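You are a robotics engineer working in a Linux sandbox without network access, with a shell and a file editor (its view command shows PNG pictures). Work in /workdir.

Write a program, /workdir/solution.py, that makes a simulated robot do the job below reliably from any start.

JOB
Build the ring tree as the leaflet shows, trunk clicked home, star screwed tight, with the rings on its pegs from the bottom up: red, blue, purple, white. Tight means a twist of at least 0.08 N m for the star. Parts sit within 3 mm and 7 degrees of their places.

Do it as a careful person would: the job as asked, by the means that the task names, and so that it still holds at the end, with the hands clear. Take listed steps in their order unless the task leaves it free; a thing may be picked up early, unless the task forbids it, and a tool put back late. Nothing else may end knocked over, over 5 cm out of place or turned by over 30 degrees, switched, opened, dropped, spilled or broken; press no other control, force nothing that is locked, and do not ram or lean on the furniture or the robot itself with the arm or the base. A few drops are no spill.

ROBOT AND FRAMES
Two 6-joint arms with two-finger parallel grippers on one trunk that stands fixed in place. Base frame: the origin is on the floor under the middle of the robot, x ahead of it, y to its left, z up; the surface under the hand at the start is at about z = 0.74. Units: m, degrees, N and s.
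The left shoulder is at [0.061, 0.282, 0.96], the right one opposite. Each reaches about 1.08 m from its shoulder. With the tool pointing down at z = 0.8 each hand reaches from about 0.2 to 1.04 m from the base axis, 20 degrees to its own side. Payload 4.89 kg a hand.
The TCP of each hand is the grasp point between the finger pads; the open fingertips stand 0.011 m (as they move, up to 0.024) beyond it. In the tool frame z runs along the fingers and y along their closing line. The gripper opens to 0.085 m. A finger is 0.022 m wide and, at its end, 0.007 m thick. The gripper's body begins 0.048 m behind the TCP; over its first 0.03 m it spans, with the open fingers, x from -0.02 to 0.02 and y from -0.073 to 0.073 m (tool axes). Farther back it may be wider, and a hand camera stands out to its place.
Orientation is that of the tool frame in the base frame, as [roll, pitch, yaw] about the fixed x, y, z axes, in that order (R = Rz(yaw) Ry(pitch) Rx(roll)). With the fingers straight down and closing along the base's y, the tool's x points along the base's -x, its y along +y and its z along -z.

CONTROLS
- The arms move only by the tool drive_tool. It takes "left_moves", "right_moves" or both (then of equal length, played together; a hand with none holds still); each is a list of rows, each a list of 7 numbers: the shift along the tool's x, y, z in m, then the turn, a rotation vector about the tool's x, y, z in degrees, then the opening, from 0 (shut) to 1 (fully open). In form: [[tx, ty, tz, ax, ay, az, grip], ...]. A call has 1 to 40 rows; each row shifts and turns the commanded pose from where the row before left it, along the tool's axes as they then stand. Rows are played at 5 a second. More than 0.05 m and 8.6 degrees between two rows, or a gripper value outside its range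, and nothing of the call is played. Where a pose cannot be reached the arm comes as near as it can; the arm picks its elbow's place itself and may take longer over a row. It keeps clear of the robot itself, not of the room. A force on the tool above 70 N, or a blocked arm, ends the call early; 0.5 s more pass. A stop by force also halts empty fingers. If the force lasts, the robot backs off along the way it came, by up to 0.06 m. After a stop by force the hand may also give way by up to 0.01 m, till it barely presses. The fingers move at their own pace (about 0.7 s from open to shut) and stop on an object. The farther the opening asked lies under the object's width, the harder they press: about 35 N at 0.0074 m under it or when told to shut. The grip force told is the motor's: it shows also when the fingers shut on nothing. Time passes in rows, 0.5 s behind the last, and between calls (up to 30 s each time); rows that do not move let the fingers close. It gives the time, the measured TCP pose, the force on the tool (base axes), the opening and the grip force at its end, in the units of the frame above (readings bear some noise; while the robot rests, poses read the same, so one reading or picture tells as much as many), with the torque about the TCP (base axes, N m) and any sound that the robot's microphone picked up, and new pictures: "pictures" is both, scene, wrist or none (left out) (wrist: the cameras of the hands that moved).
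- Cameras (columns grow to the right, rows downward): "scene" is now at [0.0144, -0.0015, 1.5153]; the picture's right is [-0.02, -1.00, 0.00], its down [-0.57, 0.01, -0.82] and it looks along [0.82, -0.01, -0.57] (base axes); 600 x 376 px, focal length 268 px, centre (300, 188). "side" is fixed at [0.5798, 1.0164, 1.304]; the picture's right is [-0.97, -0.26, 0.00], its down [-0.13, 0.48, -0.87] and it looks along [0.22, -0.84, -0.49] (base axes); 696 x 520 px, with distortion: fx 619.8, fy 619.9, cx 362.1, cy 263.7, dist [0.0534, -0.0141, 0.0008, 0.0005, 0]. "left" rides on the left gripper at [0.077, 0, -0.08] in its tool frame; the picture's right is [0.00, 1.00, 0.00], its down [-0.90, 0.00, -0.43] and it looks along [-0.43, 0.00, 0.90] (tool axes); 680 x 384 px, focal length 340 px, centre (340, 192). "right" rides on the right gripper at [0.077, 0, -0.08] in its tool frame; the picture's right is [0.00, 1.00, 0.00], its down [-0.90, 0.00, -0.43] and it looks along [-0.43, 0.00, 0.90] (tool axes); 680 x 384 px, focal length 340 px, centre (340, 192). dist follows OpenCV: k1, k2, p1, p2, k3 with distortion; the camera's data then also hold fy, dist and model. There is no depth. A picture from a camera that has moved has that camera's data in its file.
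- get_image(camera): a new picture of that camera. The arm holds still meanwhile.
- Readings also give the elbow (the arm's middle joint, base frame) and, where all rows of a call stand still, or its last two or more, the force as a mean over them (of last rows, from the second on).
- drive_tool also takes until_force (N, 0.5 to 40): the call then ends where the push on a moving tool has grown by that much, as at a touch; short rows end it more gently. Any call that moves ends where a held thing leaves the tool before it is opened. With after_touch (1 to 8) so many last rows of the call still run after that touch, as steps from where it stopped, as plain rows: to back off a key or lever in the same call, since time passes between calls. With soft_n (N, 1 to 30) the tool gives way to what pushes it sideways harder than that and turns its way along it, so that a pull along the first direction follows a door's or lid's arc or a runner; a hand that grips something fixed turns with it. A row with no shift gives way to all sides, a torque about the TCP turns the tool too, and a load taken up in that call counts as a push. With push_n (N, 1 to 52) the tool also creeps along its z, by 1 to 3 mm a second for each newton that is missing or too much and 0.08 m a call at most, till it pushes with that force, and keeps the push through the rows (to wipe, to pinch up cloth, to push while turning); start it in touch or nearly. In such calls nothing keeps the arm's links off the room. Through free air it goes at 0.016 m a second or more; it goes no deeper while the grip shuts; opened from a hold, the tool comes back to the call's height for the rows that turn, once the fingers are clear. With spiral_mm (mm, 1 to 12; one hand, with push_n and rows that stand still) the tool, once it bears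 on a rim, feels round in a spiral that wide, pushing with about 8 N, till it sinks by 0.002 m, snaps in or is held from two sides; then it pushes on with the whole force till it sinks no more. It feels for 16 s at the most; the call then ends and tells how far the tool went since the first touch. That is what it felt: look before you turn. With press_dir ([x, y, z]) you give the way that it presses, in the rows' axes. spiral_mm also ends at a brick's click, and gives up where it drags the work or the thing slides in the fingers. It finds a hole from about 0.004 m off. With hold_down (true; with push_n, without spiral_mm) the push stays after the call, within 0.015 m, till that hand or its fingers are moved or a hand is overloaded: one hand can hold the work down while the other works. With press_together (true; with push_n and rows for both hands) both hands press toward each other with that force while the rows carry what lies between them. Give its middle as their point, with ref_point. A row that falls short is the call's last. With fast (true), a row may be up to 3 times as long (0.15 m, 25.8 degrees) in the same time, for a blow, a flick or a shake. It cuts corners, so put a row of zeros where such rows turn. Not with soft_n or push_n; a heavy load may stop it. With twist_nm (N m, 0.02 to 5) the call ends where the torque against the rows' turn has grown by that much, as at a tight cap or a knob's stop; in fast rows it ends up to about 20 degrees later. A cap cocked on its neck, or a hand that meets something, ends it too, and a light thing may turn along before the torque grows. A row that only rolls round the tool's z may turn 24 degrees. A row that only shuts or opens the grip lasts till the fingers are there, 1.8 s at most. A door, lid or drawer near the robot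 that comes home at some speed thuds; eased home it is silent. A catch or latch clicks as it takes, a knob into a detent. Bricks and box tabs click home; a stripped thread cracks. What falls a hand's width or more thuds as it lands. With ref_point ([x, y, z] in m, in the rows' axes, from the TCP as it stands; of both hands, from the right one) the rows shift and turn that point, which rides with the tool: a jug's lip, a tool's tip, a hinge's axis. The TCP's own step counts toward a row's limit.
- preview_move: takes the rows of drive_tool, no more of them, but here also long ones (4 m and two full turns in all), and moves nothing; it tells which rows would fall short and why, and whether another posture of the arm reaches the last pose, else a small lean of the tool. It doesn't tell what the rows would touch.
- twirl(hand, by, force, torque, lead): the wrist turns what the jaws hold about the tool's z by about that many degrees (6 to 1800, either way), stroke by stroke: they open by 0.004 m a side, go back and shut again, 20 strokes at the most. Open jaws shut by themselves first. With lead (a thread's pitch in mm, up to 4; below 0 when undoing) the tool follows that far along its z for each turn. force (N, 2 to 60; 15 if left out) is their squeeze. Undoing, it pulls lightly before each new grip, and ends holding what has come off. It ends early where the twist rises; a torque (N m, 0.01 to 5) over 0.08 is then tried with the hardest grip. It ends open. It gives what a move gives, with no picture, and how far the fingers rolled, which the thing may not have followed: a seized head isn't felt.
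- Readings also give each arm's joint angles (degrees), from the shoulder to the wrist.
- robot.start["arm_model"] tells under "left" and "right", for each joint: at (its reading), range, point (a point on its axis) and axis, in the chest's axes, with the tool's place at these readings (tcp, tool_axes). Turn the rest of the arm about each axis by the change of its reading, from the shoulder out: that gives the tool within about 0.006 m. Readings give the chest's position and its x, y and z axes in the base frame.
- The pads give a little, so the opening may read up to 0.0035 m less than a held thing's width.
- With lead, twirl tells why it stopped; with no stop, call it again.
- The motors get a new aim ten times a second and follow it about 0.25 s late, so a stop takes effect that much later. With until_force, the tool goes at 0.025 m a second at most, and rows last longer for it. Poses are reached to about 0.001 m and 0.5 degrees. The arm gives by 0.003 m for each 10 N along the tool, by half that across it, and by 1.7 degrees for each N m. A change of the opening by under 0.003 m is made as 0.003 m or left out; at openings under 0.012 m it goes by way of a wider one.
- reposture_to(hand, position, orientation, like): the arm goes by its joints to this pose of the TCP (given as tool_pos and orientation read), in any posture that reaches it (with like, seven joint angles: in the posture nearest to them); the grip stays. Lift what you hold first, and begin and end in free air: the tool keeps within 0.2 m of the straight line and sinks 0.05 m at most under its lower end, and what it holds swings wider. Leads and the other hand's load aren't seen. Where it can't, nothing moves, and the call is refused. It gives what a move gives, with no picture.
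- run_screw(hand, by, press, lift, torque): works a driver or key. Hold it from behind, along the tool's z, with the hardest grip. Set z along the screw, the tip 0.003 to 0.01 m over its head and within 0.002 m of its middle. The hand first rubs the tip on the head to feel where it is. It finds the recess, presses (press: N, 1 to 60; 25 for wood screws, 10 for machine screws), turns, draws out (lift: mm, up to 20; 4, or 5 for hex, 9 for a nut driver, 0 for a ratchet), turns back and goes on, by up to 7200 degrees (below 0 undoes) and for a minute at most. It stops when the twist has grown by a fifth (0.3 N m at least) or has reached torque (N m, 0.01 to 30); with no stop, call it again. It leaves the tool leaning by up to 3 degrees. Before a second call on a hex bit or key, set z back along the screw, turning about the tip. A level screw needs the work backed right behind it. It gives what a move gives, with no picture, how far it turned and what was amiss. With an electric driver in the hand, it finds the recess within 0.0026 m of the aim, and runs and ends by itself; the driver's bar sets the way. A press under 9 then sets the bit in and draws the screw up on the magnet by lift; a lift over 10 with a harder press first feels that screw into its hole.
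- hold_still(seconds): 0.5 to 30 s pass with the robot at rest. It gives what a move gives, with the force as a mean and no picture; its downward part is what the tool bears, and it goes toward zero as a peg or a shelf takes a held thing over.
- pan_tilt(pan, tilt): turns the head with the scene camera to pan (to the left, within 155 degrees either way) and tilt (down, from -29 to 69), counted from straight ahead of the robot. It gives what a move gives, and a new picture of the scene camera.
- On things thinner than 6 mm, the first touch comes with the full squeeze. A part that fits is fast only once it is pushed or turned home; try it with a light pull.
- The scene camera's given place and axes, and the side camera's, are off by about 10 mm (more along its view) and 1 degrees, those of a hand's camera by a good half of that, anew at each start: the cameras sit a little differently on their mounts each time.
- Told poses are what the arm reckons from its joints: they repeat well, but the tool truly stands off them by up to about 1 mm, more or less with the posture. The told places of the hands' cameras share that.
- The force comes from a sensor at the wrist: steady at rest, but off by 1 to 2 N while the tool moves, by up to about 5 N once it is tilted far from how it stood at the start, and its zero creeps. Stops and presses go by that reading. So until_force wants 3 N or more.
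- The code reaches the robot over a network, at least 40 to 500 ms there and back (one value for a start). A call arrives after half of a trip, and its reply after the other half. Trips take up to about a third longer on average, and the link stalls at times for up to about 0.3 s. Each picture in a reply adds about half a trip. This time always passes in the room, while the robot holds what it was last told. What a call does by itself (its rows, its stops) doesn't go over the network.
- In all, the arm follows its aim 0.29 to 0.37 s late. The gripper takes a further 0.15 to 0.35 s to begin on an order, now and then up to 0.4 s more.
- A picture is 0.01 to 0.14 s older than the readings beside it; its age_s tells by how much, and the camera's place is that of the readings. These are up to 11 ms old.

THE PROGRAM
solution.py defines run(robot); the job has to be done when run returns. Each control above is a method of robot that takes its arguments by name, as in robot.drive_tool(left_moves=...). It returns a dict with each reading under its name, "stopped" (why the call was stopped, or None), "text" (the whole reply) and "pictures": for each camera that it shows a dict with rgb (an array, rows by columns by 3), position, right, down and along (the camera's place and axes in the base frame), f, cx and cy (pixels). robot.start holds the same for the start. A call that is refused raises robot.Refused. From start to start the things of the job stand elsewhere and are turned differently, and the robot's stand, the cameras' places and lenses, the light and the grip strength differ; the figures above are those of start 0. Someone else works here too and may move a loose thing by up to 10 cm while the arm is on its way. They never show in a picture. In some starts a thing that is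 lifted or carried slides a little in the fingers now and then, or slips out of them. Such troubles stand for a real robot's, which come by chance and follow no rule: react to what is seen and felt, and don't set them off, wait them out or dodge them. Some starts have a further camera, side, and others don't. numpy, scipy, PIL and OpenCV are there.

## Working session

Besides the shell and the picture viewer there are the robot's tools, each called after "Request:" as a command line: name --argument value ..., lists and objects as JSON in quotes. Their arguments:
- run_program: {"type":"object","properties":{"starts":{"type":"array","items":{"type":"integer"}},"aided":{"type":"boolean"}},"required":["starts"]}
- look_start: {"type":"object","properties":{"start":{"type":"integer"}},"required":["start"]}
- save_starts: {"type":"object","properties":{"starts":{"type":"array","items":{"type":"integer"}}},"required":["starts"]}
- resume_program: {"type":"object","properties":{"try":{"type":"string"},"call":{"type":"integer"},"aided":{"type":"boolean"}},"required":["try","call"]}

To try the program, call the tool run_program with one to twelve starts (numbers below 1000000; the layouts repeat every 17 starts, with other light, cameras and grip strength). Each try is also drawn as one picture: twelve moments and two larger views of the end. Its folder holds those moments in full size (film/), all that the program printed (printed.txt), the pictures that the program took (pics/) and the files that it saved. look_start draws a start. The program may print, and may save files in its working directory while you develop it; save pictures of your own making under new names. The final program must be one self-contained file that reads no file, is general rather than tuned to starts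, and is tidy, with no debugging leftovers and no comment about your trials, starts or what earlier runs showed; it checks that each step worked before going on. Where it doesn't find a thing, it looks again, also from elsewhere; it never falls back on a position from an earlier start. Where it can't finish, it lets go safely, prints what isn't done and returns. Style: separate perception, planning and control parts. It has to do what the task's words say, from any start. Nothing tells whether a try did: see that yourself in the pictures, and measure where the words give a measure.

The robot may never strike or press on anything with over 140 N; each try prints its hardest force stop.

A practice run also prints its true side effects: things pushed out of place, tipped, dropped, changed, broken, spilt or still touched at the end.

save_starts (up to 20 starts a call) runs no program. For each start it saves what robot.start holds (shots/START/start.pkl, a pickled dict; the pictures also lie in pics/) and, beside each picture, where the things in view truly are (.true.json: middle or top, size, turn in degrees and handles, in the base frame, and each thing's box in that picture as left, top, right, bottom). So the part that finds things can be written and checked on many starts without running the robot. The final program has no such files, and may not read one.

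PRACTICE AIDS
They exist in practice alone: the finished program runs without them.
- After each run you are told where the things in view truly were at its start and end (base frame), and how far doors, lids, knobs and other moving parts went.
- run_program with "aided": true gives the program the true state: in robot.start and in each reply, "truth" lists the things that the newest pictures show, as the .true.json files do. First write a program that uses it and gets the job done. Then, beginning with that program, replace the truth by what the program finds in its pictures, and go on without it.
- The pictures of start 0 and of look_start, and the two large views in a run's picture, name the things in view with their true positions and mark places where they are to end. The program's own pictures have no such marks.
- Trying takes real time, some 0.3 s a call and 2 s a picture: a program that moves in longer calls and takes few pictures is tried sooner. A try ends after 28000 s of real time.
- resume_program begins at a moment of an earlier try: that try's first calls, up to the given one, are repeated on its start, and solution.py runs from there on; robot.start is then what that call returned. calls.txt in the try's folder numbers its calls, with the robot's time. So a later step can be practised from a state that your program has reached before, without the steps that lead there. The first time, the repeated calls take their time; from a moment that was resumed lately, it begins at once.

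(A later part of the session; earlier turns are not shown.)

```bash
cd /workdir && cat src/p2_perception.py
```

```text
# ======================================================================================
# 2. Perception
# ======================================================================================

FREE = 1.0
FIXED = 1e-5
LEVEL = np.eye(3)[:2]
GOOD_SCORE = 0.42


def resting(kind):
    """How far the fit of a part on the table may stray: along x, y, z (m) and about x, y, z (rad)."""
    return np.array([FREE, FREE, 0.0004, FIXED, FIXED, FIXED if kind in ("bead", "ring") else FREE])


def ramp(value, low, high):
    return np.clip((value - low) / (high - low), 0, 1)


def sample(image, pixels):
    """Bilinear samples of an image at an array of (column, row) pixels."""
    flat = pixels.reshape(len(pixels), -1, 2).astype(np.float32)
    values = cv2.remap(image, flat, None, cv2.INTER_LINEAR, borderMode=cv2.BORDER_REPLICATE)
    return values.reshape(pixels.shape[:-1] + image.shape[2:])


class View:
    """A picture of a hand's camera, with the tool's pose and opening at that time."""

    carried = ()

    def __init__(self, picture, opening, mount):
        axes = Rotation.from_matrix(np.c_[picture["right"], picture["down"], picture["along"]]).as_matrix()
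        self.tool = make_pose(picture["position"], axes) @ inverse(NOMINAL_MOUNT)
        self.mount = mount
        self.opening = round(opening, 3)
        self.rgb = np.asarray(picture["rgb"])
        self.focal = picture["f"]
        self.centre = np.array([picture["cx"], picture["cy"]]) - 0.5
        self.size = np.array(self.rgb.shape[1::-1])

    @property
    def camera(self):
        return self.tool @ self.mount

    @property
    def riders(self):
        """The hand and what it carries, each as (shape, pose)."""
        return [(hand_shape(self.opening), self.tool), *self.carried]

    def project(self, points):
        local = apply(inverse(self.camera), points)
        return local[..., :2] / np.maximum(local[..., 2:], 1e-3) * self.focal + self.centre

    def rays(self, pixels):
        return np.c_[(pixels - self.centre) / self.focal, np.ones(len(pixels))]

    def on_plane(self, pixels, height):
        """Where the rays through the pixels meet a level plane."""
        camera = self.camera
        rays = self.rays(np.atleast_2d(pixels)) @ camera[:3, :3].T
        return camera[:3, 3] + rays * ((height - camera[2, 3]) / np.minimum(rays[:, 2:], -1e-3))

    def contains(self, pixels, margin=3):
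        return np.all((pixels > margin) & (pixels < self.size - 1 - margin), axis=-1)

    def shows(self, point):
        """Whether a point lies in the picture, near enough to make out a part there."""
        return bool(self.contains(self.project(point))) and np.linalg.norm(point - self.camera[:3, 3]) < 0.65

    @cached_property
    def smooth(self):
        return cv2.GaussianBlur(self.rgb.astype(np.float32), (0, 0), 0.7)

    @cached_property
    def tint(self):
        """Log red/green, log blue/green and brightness, each relative to the white table."""
        logs = np.log(self.smooth + 6)
        chroma = logs[..., [0, 2]] - logs[..., 1:2]
        light = self.smooth.mean(axis=2)
        pale = np.abs(chroma).max(axis=2) < 0.3
        white = pale & (light >= np.percentile(light[pale], 60)) if pale.any() else ~pale
        return np.dstack([chroma - np.median(chroma[white], axis=0), light / np.median(light[white])])

    @cached_property
    def likeness(self):
        """For each paint, how much each pixel looks like it (0 to 1)."""
        red, blue, light = np.moveaxis(self.tint, 2, 0)
        warm = ramp(red, -0.1, 0.05) * ramp(red + 0.5 * blue, 0.65, 0.4)
        maps = {"green": ramp(-red, 0.18, 0.4) * ramp(blue, 0.2, 0.0),
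                "red": ramp(red + 0.5 * blue, 0.45, 0.8),
                "brown": ramp(light, 0.68, 0.48) * ramp(red, 0.9, 0.6) * ramp(red, -0.2, -0.05),
                "wood": warm * ramp(red - blue, 0.2, 0.5),
                "gold": warm * ramp(-blue, 0.15, 0.55),
                "dark": ramp(light, 0.65, 0.4) * ramp(np.abs(red) + np.abs(blue), 0.6, 0.35)}
        return {name: values.astype(np.float32) for name, values in maps.items()}

    def trace(self, pixels, things):
        """Depth, paint and index of the nearest of the (shape, pose) things at each pixel."""
        rays = self.rays(pixels).astype(np.float32)
        low, high = rays[:, :2].min(axis=0), rays[:, :2].max(axis=0)
        depth, paint, index = np.full(len(rays), np.inf), np.full(len(rays), "", "U8"), np.full(len(rays), -1)
        to_camera = inverse(self.camera)
        for number, (shape, pose) in enumerate(things):
            corners = apply(to_camera @ pose, shape.triangles)
            flat = corners[..., :2] / np.maximum(corners[..., 2:], 1e-3)
            normals = np.cross(corners[:, 1] - corners[:, 0], corners[:, 2] - corners[:, 0])
            offsets = np.sum(normals * corners[:, 0], axis=1)
            keep = np.flatnonzero((offsets < 0) & np.all((flat.max(axis=1) > low) & (flat.min(axis=1) < high), axis=1))
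            if not len(keep):
                continue
            inside = np.ones((len(rays), len(keep)), bool)
            for k in range(3):
                inside &= rays @ np.cross(corners[keep, k - 1], corners[keep, k]).T.astype(np.float32) <= 0
            ray, face = np.nonzero(inside)
            face = keep[face]
            reach = offsets[face] / np.minimum(np.sum(rays[ray] * normals[face], axis=1), -1e-15)
            order = [k for k in np.argsort(-reach) if reach[k] < depth[ray[k]]]
            depth[ray[order]], paint[ray[order]], index[ray[order]] = reach[order], shape.paints[face[order]], number
        return depth, paint, index


class Outline:
    """The edges that some rigidly joined pieces should show in a view, and the paints beside them."""

    GAP = 2.0

    def __init__(self, view, pieces, pose, others=(), with_hand=True, most=350):
        self.view, self.pose = view, pose
        eye = apply(inverse(pose), view.camera[:3, 3])
        points, tangents, contours = [], [], []
        for shape, place in pieces:
            sight = apply(inverse(place), eye) - shape.points
            a, b = np.sum(sight * shape.normal_a, axis=1) > 0, np.sum(sight * shape.normal_b, axis=1) > 0
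            shown = (a ^ b) | (a & b & shape.creases)
            points.append(apply(place, shape.points[shown]))
            tangents.append(shape.tangents[shown] @ place[:3, :3].T)
            contours.append((a ^ b)[shown])
        points, tangents, contours = map(np.concatenate, (points, tangents, contours))
        total = len(points)
        keep = np.flatnonzero(view.contains(view.project(apply(pose, points)), 5))
        in_frame = len(keep) / total
        keep = keep[np.linspace(0, len(keep) - 1, min(len(keep), most)).astype(int)]
        self.points, self.contours, self.share = points[keep], contours[keep], 0.0
        self.pixels = view.project(apply(pose, self.points))
        along = view.project(apply(pose, self.points + 1e-4 * tangents[keep])) - self.pixels
        self.normals = along[:, ::-1] * (-1, 1) / np.maximum(np.linalg.norm(along, axis=1, keepdims=True), 1e-9)
        self.paints = np.full((2, len(keep)), "", "U8")
        if len(keep):
            things = [(shape, pose @ place) for shape, place in pieces] + list(others)
            self._drop_hidden(pose, things + view.riders * with_hand, len(pieces))
            self.share *= in_frame

    def _drop_hidden(self, pose, things, own):
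        probes = np.concatenate([self.pixels + step * self.normals for step in (self.GAP, -self.GAP, 0.3, -0.3)])
        depth, paint, index = (values.reshape(4, -1) for values in self.view.trace(probes, things))
        nearer = depth < apply(inverse(self.view.camera) @ pose, self.points)[:, 2] - 0.002
        covered = (nearer[:2] & (index[:2] >= own)).any(axis=0)
        shown = ~covered & ~(nearer[2] & nearer[3])
        self.share = 1 - covered.mean()
        self.paints = paint[:2]
        self.keep(shown)

    def keep(self, chosen):
        self.points, self.pixels, self.normals, self.contours = (
            values[chosen] for values in (self.points, self.pixels, self.normals, self.contours))
        self.paints = self.paints[:, chosen]

    def scores(self, shifts=np.zeros((1, 3))):
        """How well the paints change across the edges as they should, for each shift of the pieces."""
        total, count = np.zeros(len(shifts)), 0
        pixels = self.view.project(apply(self.pose, self.points)[:, None] + shifts)
        for name, likeness in self.view.likeness.items():
            sides = (self.paints[0] == name).astype(int) - (self.paints[1] == name)
            if sides.any():
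                at, gap = pixels[sides != 0], (self.GAP * sides[:, None] * self.normals)[sides != 0][:, None]
                total += np.sum(sample(likeness, at + gap) - sample(likeness, at - gap), axis=0)
                count += np.count_nonzero(sides)
        return total / max(count, 15)

    def best_shift(self, radius, axes=LEVEL):
        """The best shift within the radius along two axes, and its score."""
        best, step = np.zeros(3), max(0.0004, radius / 12)
        for reach, spacing in ((radius, step), (step, step / 4)):
            steps = np.arange(-round(reach / spacing), round(reach / spacing) + 1) * spacing
            shifts = best + np.stack(np.meshgrid(steps, steps), axis=-1).reshape(-1, 2) @ axes
            scores = self.scores(shifts)
            chosen = np.argmax(scores - 0.03 * np.linalg.norm(shifts, axis=1) / radius)
            best = shifts[chosen]
        return best, float(scores[chosen])

    def _agreement(self, lines):
        """For places along each edge's normal, whether the paints change there the way they should."""
        agreement = np.where(self.paints[0] == self.paints[1], 0.5, 1.0)[:, None] * np.ones(lines.shape[1])
        for name, likeness in self.view.likeness.items():
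            sides = (self.paints[0] == name).astype(int) - (self.paints[1] == name)
            if sides.any():
                at, gap = lines[sides != 0], (1.2 * sides[:, None] * self.normals)[sides != 0][:, None]
                agreement[sides != 0] *= 0.05 + ramp(sample(likeness, at + gap) - sample(likeness, at - gap), -0.1, 0.3)
        return agreement

    def match(self, pose, reach):
        """Seeks the sharpest change of colour across each edge: (points, normals, pixels, weights)."""
        view = self.view
        pixels = view.project(apply(pose, self.points))
        if not len(pixels):
            return self.points, self.normals, pixels, np.zeros(0)
        offsets = np.arange(-reach - 1, reach + 1.01, 0.25)
        lines = pixels[:, None] + offsets[:, None] * self.normals[:, None]
        along = self.normals[:, None, ::-1] * (-1, 1)
        colours = sum(sample(view.smooth, lines + k * along) for k in (-1, 0, 1)) / 3
        change = np.linalg.norm(colours[:, 6:] - colours[:, :-6], axis=2)
        offsets = offsets[3:-3]
        peaks = (change[:, 1:-1] >= change[:, :-2]) & (change[:, 1:-1] > change[:, 2:])
        nearness = np.exp(-0.5 * (offsets[1:-1] / (0.8 * reach)) ** 2)
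        agreement = self._agreement(lines[:, 4:-4])
        merit = peaks * change[:, 1:-1] * nearness * agreement
        rows, best = np.arange(len(pixels)), merit.argmax(axis=1) + 1
        before, peak, after = (change[rows, best + k] for k in (-1, 0, 1))
        found = offsets[best] + 0.125 * (before - after) / np.minimum(before - 2 * peak + after, -1e-6)
        weights = peaks.any(axis=1) * ramp(peak, 5, 25) * agreement[rows, best - 1] * np.where(self.contours, 1, 0.3)
        good = weights > 0
        return self.points[good], self.normals[good], (pixels + found[:, None] * self.normals)[good], weights[good]

    def snugness(self):
        """The share of the edges that lie right on a change of colour."""
        points, _, pixels, weights = self.match(self.pose, 2)
        misses = np.linalg.norm(self.view.project(apply(self.pose, points)) - pixels, axis=1)
        return weights @ np.exp(-0.5 * (misses / 0.8) ** 2) / max(10, np.where(self.contours, 1, 0.3).sum())


@dataclass
class Fit:
    pose: np.ndarray
    score: float
    share: float
    edges: int = 0
    snug: float = 0.0

    @property
    def good(self):
        return self.score >= GOOD_SCORE


def alone(kind):
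    return [(shape_of(kind), np.eye(4))]


def as_things(parts):
    return [(part.shape, part.pose) for part in parts]


def centre_of(pieces):
    shape, place = pieces[0]
    return apply(place, (shape.low + shape.high) / 2)


def refine(views, pieces, pose, slack, others=(), axes=np.eye(4), reaches=(3, 2, 1.5), prior=None):
    """Moves the pieces until their edges lie on those in the views.

    slack holds the pose near the prior (by default the given pose), along and about the given axes.
    """
    prior = pose if prior is None else prior
    pivot = make_pose(apply(prior, centre_of(pieces)), axes[:3, :3])
    local = inverse(pivot) @ prior
    start = inverse(pivot) @ pose @ inverse(local)
    step = np.r_[start[:3, 3], Rotation.from_matrix(start[:3, :3]).as_rotvec()]
    for stage, reach in enumerate(reaches):
        if stage in (0, len(reaches) - 1):
            outlines = [Outline(view, pieces, pose, others) for view in views]
        matches = [outline.match(pose, reach) for outline in outlines]
        weights = np.concatenate([match[3] * 60 / max(60, len(match[3])) for match in matches])

        def misses(values):
            moved = pivot @ twist(values) @ local
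            return np.concatenate([np.sum((view.project(apply(moved, points)) - pixels) * normals, axis=1)
                                   for view, (points, normals, pixels, _) in zip(views, matches)])

        slopes = np.stack([(misses(step + 1e-5 * axis) - misses(step)) / 1e-5 for axis in np.eye(6)], axis=1)
        stiffness = 0.7 ** 2 / np.minimum(slack, [0.03] * 3 + [0.5] * 3) ** 2
        for _ in range(4):
            errors = misses(step)
            trust = weights / (1 + (errors / (0.35 * reach)) ** 2)
            step -= np.linalg.solve(slopes.T @ (slopes * trust[:, None]) + np.diag(stiffness),
                                    slopes.T @ (trust * errors) + stiffness * step)
        pose = pivot @ twist(step) @ local
    return judge(views, pieces, pose, others)


def judge(views, pieces, pose, others=()):
    """How well the views bear out that the pieces are at this pose."""
    outlines = [Outline(view, pieces, pose, others) for view in views]
    counts = [len(outline.points) + 1e-6 for outline in outlines]
    score, snug = np.average([(outline.scores()[0], outline.snugness()) for outline in outlines], 0, counts)
    return Fit(pose, score, max(outline.share for outline in outlines), int(max(counts)), snug)


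def search(view, pieces, pose, radius, turns=(0,), others=(), axes=LEVEL):
    """The best pose within a radius along two axes, turned about the third by one of the turns."""
    middle, best = apply(pose, centre_of(pieces)), None
    for degrees in sorted(turns, key=abs):
< truncated lines 304-314 >
..., pose, radius, yaws, others)
    if rough.score < 0.5 * GOOD_SCORE:
        return rough
    return refine([view], alone(kind), rough.pose, resting(kind), others)


def likelier(expected, *rivals):
    """The expected fit, unless a rival is clearly better."""
    rival = max(rivals, key=lambda fit: fit.snug)
    return rival if rival.snug > expected.snug + 0.15 and rival.good else expected


def follow_load(view, kind, pose, others=()):
    """Finds a held part near where it should be; it can slide and turn only between the pads."""
    pieces, slack = alone(kind), np.array([0.004, 0.0003, 0.004, 0.003, 0.03, 0.003])
    rough = search(view, pieces, pose, 0.012, (0, -4, 4, -9, 9, -15, 15), others, view.tool[:3, [0, 2]].T)
    return likelier(judge([view], pieces, pose, others),
                    *[refine([view], pieces, start, slack, others, view.tool, (6, 4, 3, 2, 1.5))
                      for start in (pose, rough.pose)])


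def follow_tree(views, tree, others=()):
    """Finds the tree near where it last stood; gives the pose of its base."""
    base = tree[0].pose
    pieces = [(part.shape, inverse(base) @ part.pose) for part in tree]
    slack = np.array([0.0005, 0.0005, 0.0003, FIXED, FIXED, 0.005])
    near = search(views[-1], pieces, base, 0.003, (0,), others, views[-1].camera[:3, :2].T)
    far = search(views[-1], pieces, base, 0.015, (0, -3, 3), others)
    return likelier(refine(views, pieces, near.pose, slack, others, prior=base),
                    refine(views, pieces, far.pose, 6 * slack, others))


def follow_host(views, host, others=()):
    """Fits the part of the tree that the next one goes on, within the play that it has."""
    if host.kind == "trunk":
        slack = np.array([0.0003, 0.0003, 0.0003, 0.003, 0.003, 0.005])
    else:
        slack = np.array([0.0006, 0.0006, 0.0004, 0.002, 0.002, 0.02])
    return refine(views, alone(host.kind), host.pose, slack, others)


# ---- finding loose parts

def blobs(view, paint, height, least_area):
    """Patches of a paint, each as its points on a level plane at that height over the table."""
    mask = cv2.morphologyEx((view.likeness[paint] > 0.5).astype(np.uint8), cv2.MORPH_CLOSE, np.ones((3, 3)))
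    count, labels, stats, _ = cv2.connectedComponentsWithStats(mask)
    for label in range(1, count):
        if stats[label, cv2.CC_STAT_AREA] < 8:
            continue
        points = view.on_plane(np.argwhere(labels == label)[:, ::-1].astype(float), TABLE_Z + height)
        sight = np.median(points, axis=0) - view.camera[:3, 3]
        reach = np.linalg.norm(sight)
        if reach < 0.75 and len(points) * (reach / view.focal) ** 2 > least_area and -sight[2] > 0.35 * reach:
            yield points[:, :2]


def spread(points):
    """Middle, bearing, length and width of the smallest rectangle round the points."""
    middle, (length, width), angle = cv2.minAreaRect(points.astype(np.float32) * 1000)
    if width > length:
        length, width, angle = width, length, angle + 90
    return np.array(middle) / 1000, angle, length / 1000, width / 1000


def guesses(view, kinds):
    """Guesses at loose parts from patches of colour: (kind, pose, radius, yaws) to search from."""
    for points in blobs(view, "red", 0.042, 1.2e-3) if "base" in kinds else ():
        middle, _, length, _ = spread(points)
        if length < 0.11:
            yield "base", on_table(*middle), 0.012, range(0, 90, 8)
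    for points in blobs(view, "green", 0.009, 6e-4):
        middle, angle, length, width = spread(points)
        for kind, true_length in BOUGH_LENGTHS.items():
            if abs(length - true_length) < 0.022 and width < 0.06:
                yaws = range(-40, 41, 8) if kind == "top bough" else (-3, 0, 3)
                yield kind, on_table(*middle, angle), 0.008, yaws
    for points in blobs(view, "wood", 0.012, 2.5e-4):
        middle, angle, length, width = spread(points)
        if 0.19 < length < 0.26 and width < 0.07:
            yield "trunk", on_table(*middle, angle) @ lying("trunk"), 0.015, (-2, 0, 2)
        elif 0.024 < width and length < 0.11:
            ends = [0] if length < 0.07 else [-0.25 * length, 0.25 * length]
            for along in ends:
                yield "bead", on_table(*middle, angle) @ shift(along), 0.014, (0,)
    for points in blobs(view, "gold", 0.009, 2e-5):
        middle, angle, length, width = spread(points)
        if 0.012 < length < 0.045:
            yield "ring", on_table(*middle), 0.012, (0,)
        elif 0.045 < length < 0.095 and width > 0.033:
            yield "star", on_table(*middle) @ lying("star"), 0.012, range(0, 360, 12)


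def overlap(a, b):
    """Whether two parts would have to share their space."""
    if np.linalg.norm(a.middle - b.middle) > 0.25:
        return False
    return any(np.all((inside > first.shape.low + 0.003) & (inside < first.shape.high - 0.003), axis=1).mean() > 0.05
               or np.linalg.norm((first.middle - second.middle)[:2]) < 0.015
               for first, second in ((a, b), (b, a))
               for inside in [apply(inverse(first.pose), second.skin)])


def stud_marks(views, trunk):
    """How sharply something stands out from the table where the trunk's stud should be."""
    axis = apply(trunk, [(0, 0, TRUNK_LENGTH + along) for along in np.linspace(0.005, 0.01, 4)])
    marks = []
    for view in views:
        across = unit(np.cross(trunk[:3, 2], axis[0] - view.camera[:3, 3]))
        pixels = view.project(axis[:, None] + np.linspace(-0.006, 0.006, 7)[:, None] * across)
        hiding = [(shape_of("bead"), trunk @ shift(z=TRUNK_LENGTH - BEAD_HEIGHT)), *view.riders]
        if view.shows(axis[0]) and view.contains(pixels).all() and view.trace(pixels.reshape(-1, 2), hiding)[2].max() < 0:
            marks.append(np.abs(np.diff(sample(view.tint, pixels)[..., 2], axis=1)).max(axis=1).mean())
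    return np.mean(marks) if marks else 0.08


def stud_foremost(views, trunk):
    """A lying trunk's pose, turned end for end if the stud shows at the other end."""
    return max((trunk, trunk @ shift(z=TRUNK_LENGTH) @ turn("x", 180)), key=lambda pose: stud_marks(views, pose))


def sightings(view, kinds, others=()):
    """The loose parts of these kinds that a view shows, best first."""
    found = []
    for kind, pose, radius, yaws in guesses(view, kinds):
        if kind in kinds:
            fit = locate(view, kind, pose, radius, yaws, others)
            if fit.good and fit.share > 0.6:
                found.append(Part(kind, fit.pose, fit.score * fit.share))
    return sorted(found, key=lambda part: -part.score)


def confirm(views, part, others=()):
    """Fits a loose part to all the views that should show it, and scores it by them."""
    showing = [view for view in views if view.shows(part.middle)
               and Outline(view, alone(part.kind), part.pose, others, most=60).share > 0.55]
    if not showing:
        return Part(part.kind, part.pose)
    pose = refine(showing, alone(part.kind), part.pose, resting(part.kind), others).pose
    if part.kind == "trunk":
        pose = stud_foremost(views, pose)
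    scores = [Outline(view, alone(part.kind), pose, others, most=160).best_shift(0.005)[1] for view in showing]
    return Part(part.kind, pose, np.mean(scores) * (1 - 0.3 / len(showing)))


def find_parts(views, wanted, known=()):
    """The loose parts that the views agree on; wanted tells how many there are of each kind."""
    others, candidates = as_things(known), []
    for part in sorted((part for view in views for part in sightings(view, wanted, others)), key=lambda p: -p.score):
        if not any(part.kind == other.kind and distance(part.pose, other.pose) < 0.008 for other in candidates):
            candidates.append(part)
    found = []
    confirmed = [confirm(views, part, others) for part in candidates]
    for part in sorted(confirmed, key=lambda part: (part.kind == "ring", -part.score)):
        room = sum(other.kind == part.kind for other in found) < wanted[part.kind]
        if room and part.score > 0.7 * GOOD_SCORE and not any(overlap(part, other) for other in [*found, *known]):
            found.append(part)
    for ring in (part for part in found if part.kind == "ring"):
        around = as_things(part for part in [*found, *known] if part is not ring)
        ring.colour_votes = sum(band_votes(view, ring.pose, around) for view in views)
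    return found


def band_votes(view, pose, others=()):
    """How many pixels of a ring's band speak for each of the ring colours."""
    around = circle(48)
    facing = around @ apply(inverse(pose), view.camera[:3, 3])[:2]
    around = around[facing > 0.5 * facing.max()]
    points = np.concatenate([np.c_[0.0117 * around, np.full(len(around), z)] for z in (0.003, 0.0045, 0.006)])
    pixels = view.project(apply(pose, points))
    things = [(shape_of("ring"), pose), *view.riders, *others]
    pixels = pixels[view.contains(pixels)]
    pixels = pixels[view.trace(pixels, things)[1] == "band"] if len(pixels) else pixels
    if len(pixels) < 6:
        return np.zeros(len(RING_COLOURS))
    tints = sample(np.ascontiguousarray(view.tint[..., :2]), pixels)
    hues = np.degrees(np.arctan2(tints[:, 1], tints[:, 0]))
    strength = np.linalg.norm(tints, axis=1)
    votes = [ramp(strength, 0.15, 0.35) * ramp(np.abs(hues - hue), 38, 22) for hue in (-12, 118, 52)]
    votes.append(ramp(strength, 0.25, 0.12))
    height = np.linalg.norm(np.diff(view.project(apply(pose, [(0, 0, 0), (0, 0, 0.0085)])), axis=0))
    return np.mean(votes, axis=1) * max(0.0, height - 2.5)


def name_colours(rings, colours):
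    """Shares the colours out among the rings, as their votes fit best."""
    if rings:
        votes = np.array([ring.colour_votes / (ring.colour_votes.sum() + 1) for ring in rings])
        rows, columns = linear_sum_assignment(-votes[:, [RING_COLOURS.index(colour) for colour in colours]])
        for row, column in zip(rows, columns):
            rings[row].colour = colours[column]


def find_leaflet(views, parts):
    """The frame at the middle of the leaflet's lower edge: the nearest long dark line behind the parts."""
    step = 0.003
    xs = np.arange(np.median([part.middle[0] for part in parts]), 1.25, step)
    ys = np.arange(*ROOM_Y, 3 * step)
    grid = np.dstack([*np.meshgrid(xs, ys, indexing="ij"), np.full((len(xs), len(ys)), TABLE_Z)])
    lines = np.zeros(grid.shape[:2], np.float32)
    for view in views:
        light, pixels = np.ascontiguousarray(view.tint[..., 2]), view.project(grid)
        grooves = cv2.morphologyEx(light, cv2.MORPH_BLACKHAT, np.ones((7, 1)))
        pale = cv2.erode(light, np.ones((9, 9))) > 0.35
        lines = np.maximum(lines, ramp(sample(grooves * pale, pixels), 0.04, 0.1) * view.contains(pixels))
    lines = cv2.dilate(lines, np.ones((2, 1)))
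    along = np.arange(-round(LEAFLET_WIDTH / 6 / step), round(LEAFLET_WIDTH / 6 / step) + 1)
    options = []
    for yaw in range(-20, 21):
        kernel = np.zeros((2 * len(along) + 1, len(along)), np.float32)
        kernel[len(along) - np.round(3 * along * math.tan(math.radians(yaw))).astype(int), along - along[0]] = 1
        scores = cv2.filter2D(lines, -1, kernel / len(along), borderType=cv2.BORDER_CONSTANT)
        options += [(xs[i] - 0.1 * scores[i, j], xs[i], ys[j], yaw) for i, j in np.argwhere(scores > 0.75)]
    return on_table(*min(options)[1:]) if options else None


# ---- calibration of a hand's camera

@cache
def pad_shape(side):
    """The end of an open finger, with its rounded corners."""
    tip, corner = fingertip(FULL_OPENING) - 0.0003, 0.005
    arc = circle(24)[:7] * corner + (PAD_HALF_WIDTH - corner, tip - corner)
    section = np.vstack([arc, arc[::-1] * (-1, 1), [(-PAD_HALF_WIDTH, tip - 0.03), (PAD_HALF_WIDTH, tip - 0.03)]])
    low, high = sorted((side * FULL_OPENING / 2, side * (FULL_OPENING / 2 + 0.006)))
    return Shape(loft(section, [(0, low), (1, low), (1, high), (0, high)], "dark", turn("x", 90)))


def pad_outline(view, side):
    """The edges at the tip and round the inner face of an open finger, which stand free in the picture."""
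    outline = Outline(view, [(pad_shape(side), np.eye(4))], view.tool, with_hand=False)
    behind_tip = fingertip(FULL_OPENING) - outline.points[:, 2]
    inner_face = np.abs(outline.points[:, 1]) < FULL_OPENING / 2 + 1e-4
    outline.keep(outline.contours & (behind_tip < 0.022) & (inner_face | (behind_tip < 0.004)))
    return outline


def fit_mount(views, pad_matches, base_matches=(), base=np.eye(4), scale=1.0):
    """Sets the views' mount, and finds the base's pose, so that all matched edges agree."""
    start = views[0].mount

    def misses(values):
        errors = [np.r_[values[:3] / 0.02, values[3:6] / 0.01, values[6:] / 0.1] * 0.3]
        for matches, on_hand in ((base_matches, False), (pad_matches, True)):
            for view, (points, normals, pixels, weights) in matches:
                view.mount = start @ twist(values[:6])
                pose = view.tool if on_hand else base @ shift(*values[6:9]) @ turn("z", math.degrees(values[9]))
                errors.append(np.sum((view.project(apply(pose, points)) - pixels) * normals, axis=1) * np.sqrt(weights))
        return np.concatenate(errors)

    best = least_squares(misses, np.zeros(10), loss="cauchy", f_scale=scale, x_scale="jac", max_nfev=25).x
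    for view in views:
        view.mount = start @ twist(best[:6])
    return base @ shift(*best[6:9]) @ turn("z", math.degrees(best[9]))


def match_pads(views, reach):
    return [(view, pad_outline(view, side).match(view.tool, reach)) for view in views for side in (1, -1)]


def calibrate_on_fingers(views):
    """Roughly places the camera on the hand, from where the open fingers show."""
    matches = []
    for view, side in itertools.product(views, (1, -1)):
        outline = pad_outline(view, side)
        offset, score = outline.best_shift(0.014, view.camera[:3, :2].T)
        if score > GOOD_SCORE:
            pixels = view.project(apply(view.tool, outline.points) + offset)
            matches.append((view, (outline.points, outline.normals, pixels, score)))
    fit_mount(views, matches, scale=3.0)
    for reach in (4, 2):
        fit_mount(views, match_pads(views, reach), scale=reach / 3)
    return views[0].mount


def calibrate_on_base(views, base_poses):
    """Places the camera on the hand from views of the base, given its pose in each; also returns the base's fit."""
    base, matches = base_poses[0], []
    for view, pose in zip(views, base_poses):
        pose = min((pose @ twin for twin in symmetries("base")), key=lambda other: angle_between(base, other))
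        matches.append((view, Outline(view, alone("base"), pose).match(pose, 3)))
    for reach in (4, 2, 1.5):
        base = fit_mount(views, match_pads(views, reach), matches, base, reach / 3)
        matches = [(view, Outline(view, alone("base"), base).match(base, reach)) for view in views]
    return views[0].mount, judge(views, alone("base"), base)
```

```bash
cd /workdir && sed -n 298,318p src/p2_perception.py; cat src/p3_planning.py
```

```text
def search(view, pieces, pose, radius, turns=(0,), others=(), axes=LEVEL):
    """The best pose within a radius along two axes, turned about the third by one of the turns."""
    middle, best = apply(pose, centre_of(pieces)), None
    for degrees in sorted(turns, key=abs):
        turned = twist(np.r_[middle, np.cross(*axes) * math.radians(degrees)]) @ shift(*-middle) @ pose
        outline = Outline(view, pieces, turned, others, most=200)
        offset, score = outline.best_shift(radius, axes)
        if best is None or score > best.score + 0.01:
            best = Fit(shift(*offset) @ turned, score, outline.share)
    return best


def locate(view, kind, pose, radius, yaws=(0,), others=()):
    """Finds a part that rests on the table near the given pose."""
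    rough = search(view, alone(kind), pose, radius, yaws, others)
    if rough.score < 0.5 * GOOD_SCORE:
        return rough
    return refine([view], alone(kind), rough.pose, resting(kind), others)



# ======================================================================================
# 3. Planning
# ======================================================================================

# ---- the arms

SIDES = {"left": 1, "right": -1}
UPPER_ARM, FOREARM, WRIST_OFFSET, WRIST_DROP, HAND_LENGTH = 0.425, 0.392, 0.134, 0.1, 0.242
JOINTS_LOW = np.array([-100, -60, 16, -55, 22, -168])
JOINTS_HIGH = np.array([100, 100, 155, 262, 158, 168])
LINK_RADII = np.array([0.06, 0.06, 0.048, 0.045, 0.045, 0.042])


def arm_origin(side):
    return np.array([0.06, 0.42 * SIDES[side], 0.96])


def arm_at(side, joints):
    """The tool's pose for these joint angles, and the two ends of each link."""
    sign = SIDES[side]
    swing, shoulder, elbow, pitch, yaw, roll = np.radians(joints)
    ahead = np.array([math.cos(swing), -sign * math.sin(swing), 0])
    inward = sign * np.array([ahead[1], -ahead[0], 0])
    slope = shoulder + elbow - pitch
    drop = math.cos(slope) * ahead - math.sin(slope) * UP
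    fingers = (-math.sin(slope) * ahead - math.cos(slope) * UP) * math.sin(yaw) + inward * math.cos(yaw)
    x_axis = -drop * math.cos(roll) + sign * np.cross(fingers, drop) * math.sin(roll)
    origin = arm_origin(side)
    at_elbow = origin + UPPER_ARM * (math.sin(shoulder) * ahead + math.cos(shoulder) * UP)
    wrist_1 = at_elbow + FOREARM * (math.sin(shoulder + elbow) * ahead + math.cos(shoulder + elbow) * UP)
    wrist_2 = wrist_1 + WRIST_OFFSET * inward
    wrist_3 = wrist_2 + WRIST_DROP * drop
    links = [(origin + 0.138 * inward, at_elbow + 0.138 * inward), (at_elbow + 0.16 * inward, at_elbow - 0.02 * inward),
             (at_elbow, wrist_1), (wrist_1 - 0.03 * inward, wrist_2), (wrist_2 - 0.03 * drop, wrist_3),
             (wrist_3 - 0.03 * fingers, wrist_3 + 0.11 * fingers)]
    tool = make_pose(wrist_3 + HAND_LENGTH * fingers, np.c_[x_axis, np.cross(fingers, x_axis), fingers])
    return tool, np.array(links)


def joints_for(side, tool, leeway=0.0):
    """The joint angles that bring the tool there, or None. Leeway lets them come nearer to their limits."""
    sign, fingers = SIDES[side], tool[:3, 2]
    reach = tool[:3, 3] - HAND_LENGTH * fingers - arm_origin(side)
    heading = math.atan2(reach[1], reach[0]) + sign * math.asin(min(1.0, WRIST_OFFSET / math.hypot(*reach[:2])))
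    ahead = np.array([math.cos(heading), math.sin(heading), 0])
    slope = math.atan2(-fingers @ ahead, -fingers[2])
    drop = math.cos(slope) * ahead - math.sin(slope) * UP
    out, up = (reach - WRIST_DROP * drop) @ ahead, reach[2] - WRIST_DROP * drop[2]
    cosine = (out ** 2 + up ** 2 - UPPER_ARM ** 2 - FOREARM ** 2) / (2 * UPPER_ARM * FOREARM)
    if abs(cosine) > 1:
        return None
    elbow = math.acos(cosine)
    shoulder = math.atan2(out, up) - math.atan2(FOREARM * math.sin(elbow), UPPER_ARM + FOREARM * cosine)
    yaw = math.acos(min(1.0, max(-1.0, sign * (fingers[0] * ahead[1] - fingers[1] * ahead[0]))))
    roll = math.atan2(-sign * tool[:3, 1] @ drop, -tool[:3, 0] @ drop)
    joints = np.degrees([-sign * heading, shoulder, elbow, shoulder + elbow - slope, yaw, roll])
    return joints if np.all((joints > JOINTS_LOW - leeway) & (joints < JOINTS_HIGH + leeway)) else None


def strain(joints):
    """A cost for postures near a stretched elbow, a straight wrist or the end of the roll."""
    return float(ramp(joints[2], 40, 16) + ramp(abs(joints[4] - 90), 40, 68) + ramp(abs(joints[5]), 130, 168)
                 + abs(joints[5]) / 600)


def between(start, end, share):
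    """A pose on the straight line from start to end."""
    swing = Rotation.from_matrix(start[:3, :3].T @ end[:3, :3]).as_rotvec()
    return make_pose(start[:3, 3] + share * (end[:3, 3] - start[:3, 3]),
                     start[:3, :3] @ Rotation.from_rotvec(share * swing).as_matrix())


# ---- clearance

TIGHT, ROOMY, AMPLE = 0.003, 0.012, 0.03
LEEWAY = 6.0
FINGER_BOXES = 4


@cache
def hand_boxes(opening):
    """Middles, half sizes and corners of the boxes that make up the hand."""
    boxes = np.array(finger_boxes(opening) + BODY_BOXES)
    corners = np.concatenate([list(itertools.product(*box.T)) for box in boxes])
    return boxes.mean(axis=1), (boxes[:, 1] - boxes[:, 0]) / 2, corners


def gap_to_hand(points, opening, first_box=0):
    """The least distance from points in the tool frame to the hand."""
    middles, halves, corners = hand_boxes(round(opening, 3))
    points = points[np.all((points > corners.min(axis=0) - AMPLE) & (points < corners.max(axis=0) + AMPLE), axis=1)]
    outside = np.maximum(np.abs(points[:, None] - middles[first_box:]) - halves[first_box:], 0)
    return math.sqrt(np.einsum("ijk,ijk->ij", outside, outside).min(initial=AMPLE ** 2))


def gap_to_links(points, radii, links, link_radii):
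    along = links[:, 1] - links[:, 0]
    offsets = points[:, None] - links[:, 0]
    shares = np.clip(np.einsum("ijk,jk->ij", offsets, along) / np.sum(along ** 2, axis=1), 0, 1)
    gaps = np.linalg.norm(offsets - shares[..., None] * along, axis=2) - link_radii - np.reshape(radii, (-1, 1))
    return gaps.min(initial=AMPLE)


class Space:
    """The room that one arm has, among the parts, the table, the leaflet and the other arm."""

    def __init__(self, side, points, leaflet, other_joints=None, floor=TABLE_Z):
        self.side, self.floor = side, floor
        self.to_leaflet = inverse(leaflet @ turn("y", LEAFLET_LEAN))
        self.points = np.concatenate([points, np.zeros((1, 3))])
        self.index = cKDTree(self.points)
        self.coarse = thinned(self.points, 0.012)
        self.other, self.other_radii = np.zeros((0, 3)), np.zeros(0)
        if other_joints is not None:
            links, radii = self._with_hand(*arm_at(other_side(side), other_joints))
            shares = np.linspace(0, 1, 9)[:, None, None]
            self.other = (links[:, 0] + shares * (links[:, 1] - links[:, 0])).reshape(-1, 3)
            self.other_radii = np.tile(radii, len(shares)) + 0.015

    @staticmethod
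    def _with_hand(tool, links):
        hand = apply(tool, [(0.02, 0, -0.09), (0, 0, -0.05)])
        return np.concatenate([links, hand[None]]), np.r_[LINK_RADII, 0.085]

    def _gap_to_room(self, points, radii=0.0):
        """The gap to the walls and to the leaflet, which leans back behind the parts."""
        local = apply(self.to_leaflet, points)
        leaflet = np.maximum(-local[:, 0], np.abs(local[:, 1]) - LEAFLET_WIDTH / 2 - 0.025) - 0.004
        return np.min(np.minimum(leaflet, np.minimum(points[:, 1] - ROOM_Y[0], ROOM_Y[1] - points[:, 1])) - radii)

    def gap(self, joints, opening, load=None, low=False):
        """The least gap round the arm, the hand and its load (points in the tool frame), up to AMPLE.

        With low, the fingers may come down to the table.
        """
        tool, links = arm_at(self.side, joints)
        corners = apply(tool, hand_boxes(round(opening, 3))[2])
        ends, radii = links[2:].reshape(-1, 3), np.repeat(LINK_RADII[2:], 2)
        near = self.points[self.index.query_ball_point(apply(tool, (0.02, 0, -0.05)), 0.15)]
        gaps = [gap_to_hand(apply(inverse(tool), near), opening),
                gap_to_links(self.coarse, 0.006, links[2:], LINK_RADII[2:]),
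                gap_to_links(self.other, self.other_radii, *self._with_hand(tool, links)),
                self._gap_to_room(corners), self._gap_to_room(ends, radii),
                np.min(ends[:, 2] - radii) - self.floor - 0.01,
                corners[8 * FINGER_BOXES:, 2].min() - self.floor - 0.003,
                AMPLE if low and corners[:, 2].min() > self.floor + 0.0005 else corners[:, 2].min() - self.floor]
        if load is not None:
            points = apply(tool, load)
            gaps += [self.index.query(points, distance_upper_bound=AMPLE + 0.002)[0].min() - 0.002,
                     points[:, 2].min() - self.floor, self._gap_to_room(points),
                     np.min(np.linalg.norm(points[::8, None] - self.other, axis=2) - self.other_radii, initial=AMPLE),
                     gap_to_links(points, 0.0, links[:5], LINK_RADII[:5])]
        return float(min(gaps))

    def gap_at(self, tool, opening, load=None, leeway=0.0):
        joints = joints_for(self.side, tool, leeway)
        return -1.0 if joints is None else self.gap(joints, opening, load)

    def gap_along(self, start, end, opening, leeway=0.0):
        """The least gap on a straight line; negative where the arm can't follow it."""
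        least, previous = AMPLE, None
        for share in np.linspace(0, 1, 2 + int(distance(start, end) / 0.012)):
            joints = joints_for(self.side, between(start, end, share), leeway)
            if joints is None or (previous is not None and np.abs(joints - previous).max() > 30):
                return -1.0
            least, previous = min(least, self.gap(joints, opening, low=True)), joints
            if least < TIGHT:
                break
        return least

    def way_out(self, tool, opening, leeway=0.0, length=0.07):
        """A free pose in a straight line up or back from the tool's, and the gap on the way; or None."""
        for direction in (UP, UP - tool[:3, 2], -tool[:3, 2]):
            end = shift(*(length * direction / np.linalg.norm(direction))) @ tool
            if self.gap_at(end, opening, leeway=leeway) >= ROOMY:
                gap = self.gap_along(tool, end, opening, leeway)
                if gap >= TIGHT:
                    return end, gap
        return None

    # ---- routes through free air

    def _travel(self, a, b):
        """About how far the fastest point of the hand goes between two postures."""
        return float(np.linalg.norm(np.radians(a - b) * (0.8, 0.8, 0.5, 0.3, 0.3, 0.15)))

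    def _passable(self, a, b, opening, load, needed):
        count = 2 + int(self._travel(a, b) / 0.015)
        shares = sorted(np.arange(1, count) / count, key=lambda share: abs(share - 0.5))
        return all(self.gap(a + share * (b - a), opening, load) >= needed for share in shares[::3] + shares)

    def _waypoints(self, start, goal, tries):
        """Postures to route by: over and short of both ends, then scattered ones between them."""
        ends = [arm_at(self.side, joints)[0] for joints in (start, goal)]
        ends.append(arm_at(self.side, (start + goal) / 2)[0])
        inward = [unit((arm_origin(self.side) - tool[:3, 3]) * (1, 1, 0)) for tool in ends]
        moves = [(0.05, 0), (0.12, 0.02), (0.2, 0.05), (0.3, 0.08), (0.03, 0.1), (0.15, 0.18), (0.3, 0.22)]
        poses = [shift(*(up * UP + back * toward)) @ tool for tool, toward in zip(ends, inward) for up, back in moves]
        nodes = [joints for joints in (joints_for(self.side, pose) for pose in poses) if joints is not None]
        scatter = np.random.default_rng(tries)
        for _ in range(tries):
            joints = start + scatter.random(6) * (goal - start) + scatter.normal((0, -15, 0, 0, 0, 0), 18)
            nodes.append(np.clip(joints, JOINTS_LOW, JOINTS_HIGH))
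        return nodes

    def route(self, start, goal, opening, load=None):
        """The postures to pass, in straight lines of the joints, from start to goal; or None."""
        at_ends = min(self.gap(start, opening, load), self.gap(goal, opening, load))
        needed = min(0.02, 0.8 * at_ends, at_ends - 0.001)
        for tries in (0, 60):
            nodes = [start, goal] + [joints for joints in self._waypoints(start, goal, tries)
                                     if self.gap(joints, opening, load) >= 0.02]
            queue, came_from = [(0.0, 0.0, 0, 0)], {}
            while queue and 1 not in came_from:
                _, cost, node, parent = heapq.heappop(queue)
                if node in came_from or not self._passable(nodes[parent], nodes[node], opening, load, needed):
                    continue
                came_from[node] = parent
                for following in set(range(len(nodes))) - set(came_from):
                    further = cost + self._travel(nodes[node], nodes[following]) + 0.05
                    heapq.heappush(queue, (further + self._travel(nodes[following], goal), further, following, node))
            if 1 in came_from:
                path = [1]
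                while path[-1] != 0:
                    path.append(came_from[path[-1]])
                return [nodes[node] for node in reversed(path)]
        return None


def other_side(side):
    return "right" if side == "left" else "left"


def viewpoints(space, mount, target, reach, slants, azimuths, load=None):
    """Tool poses from which the camera sees the target from that far, slanted from the vertical; easiest first."""
    options = []
    for slant, azimuth, roll in itertools.product(slants, azimuths, (0, 180)):
        camera = shift(*target) @ aim(azimuth, slant, roll) @ turn("z", 90) @ shift(z=-reach)
        tool = camera @ inverse(mount)
        joints = joints_for(space.side, tool)
        if joints is not None and space.gap(joints, FULL_OPENING, load) >= AMPLE - 1e-6:
            options.append((strain(joints) + abs(180 - lean(tool)) / 90 + 0.1 * slants.index(slant), tool))
    return [tool for _, tool in sorted(options, key=lambda option: option[0])]
```

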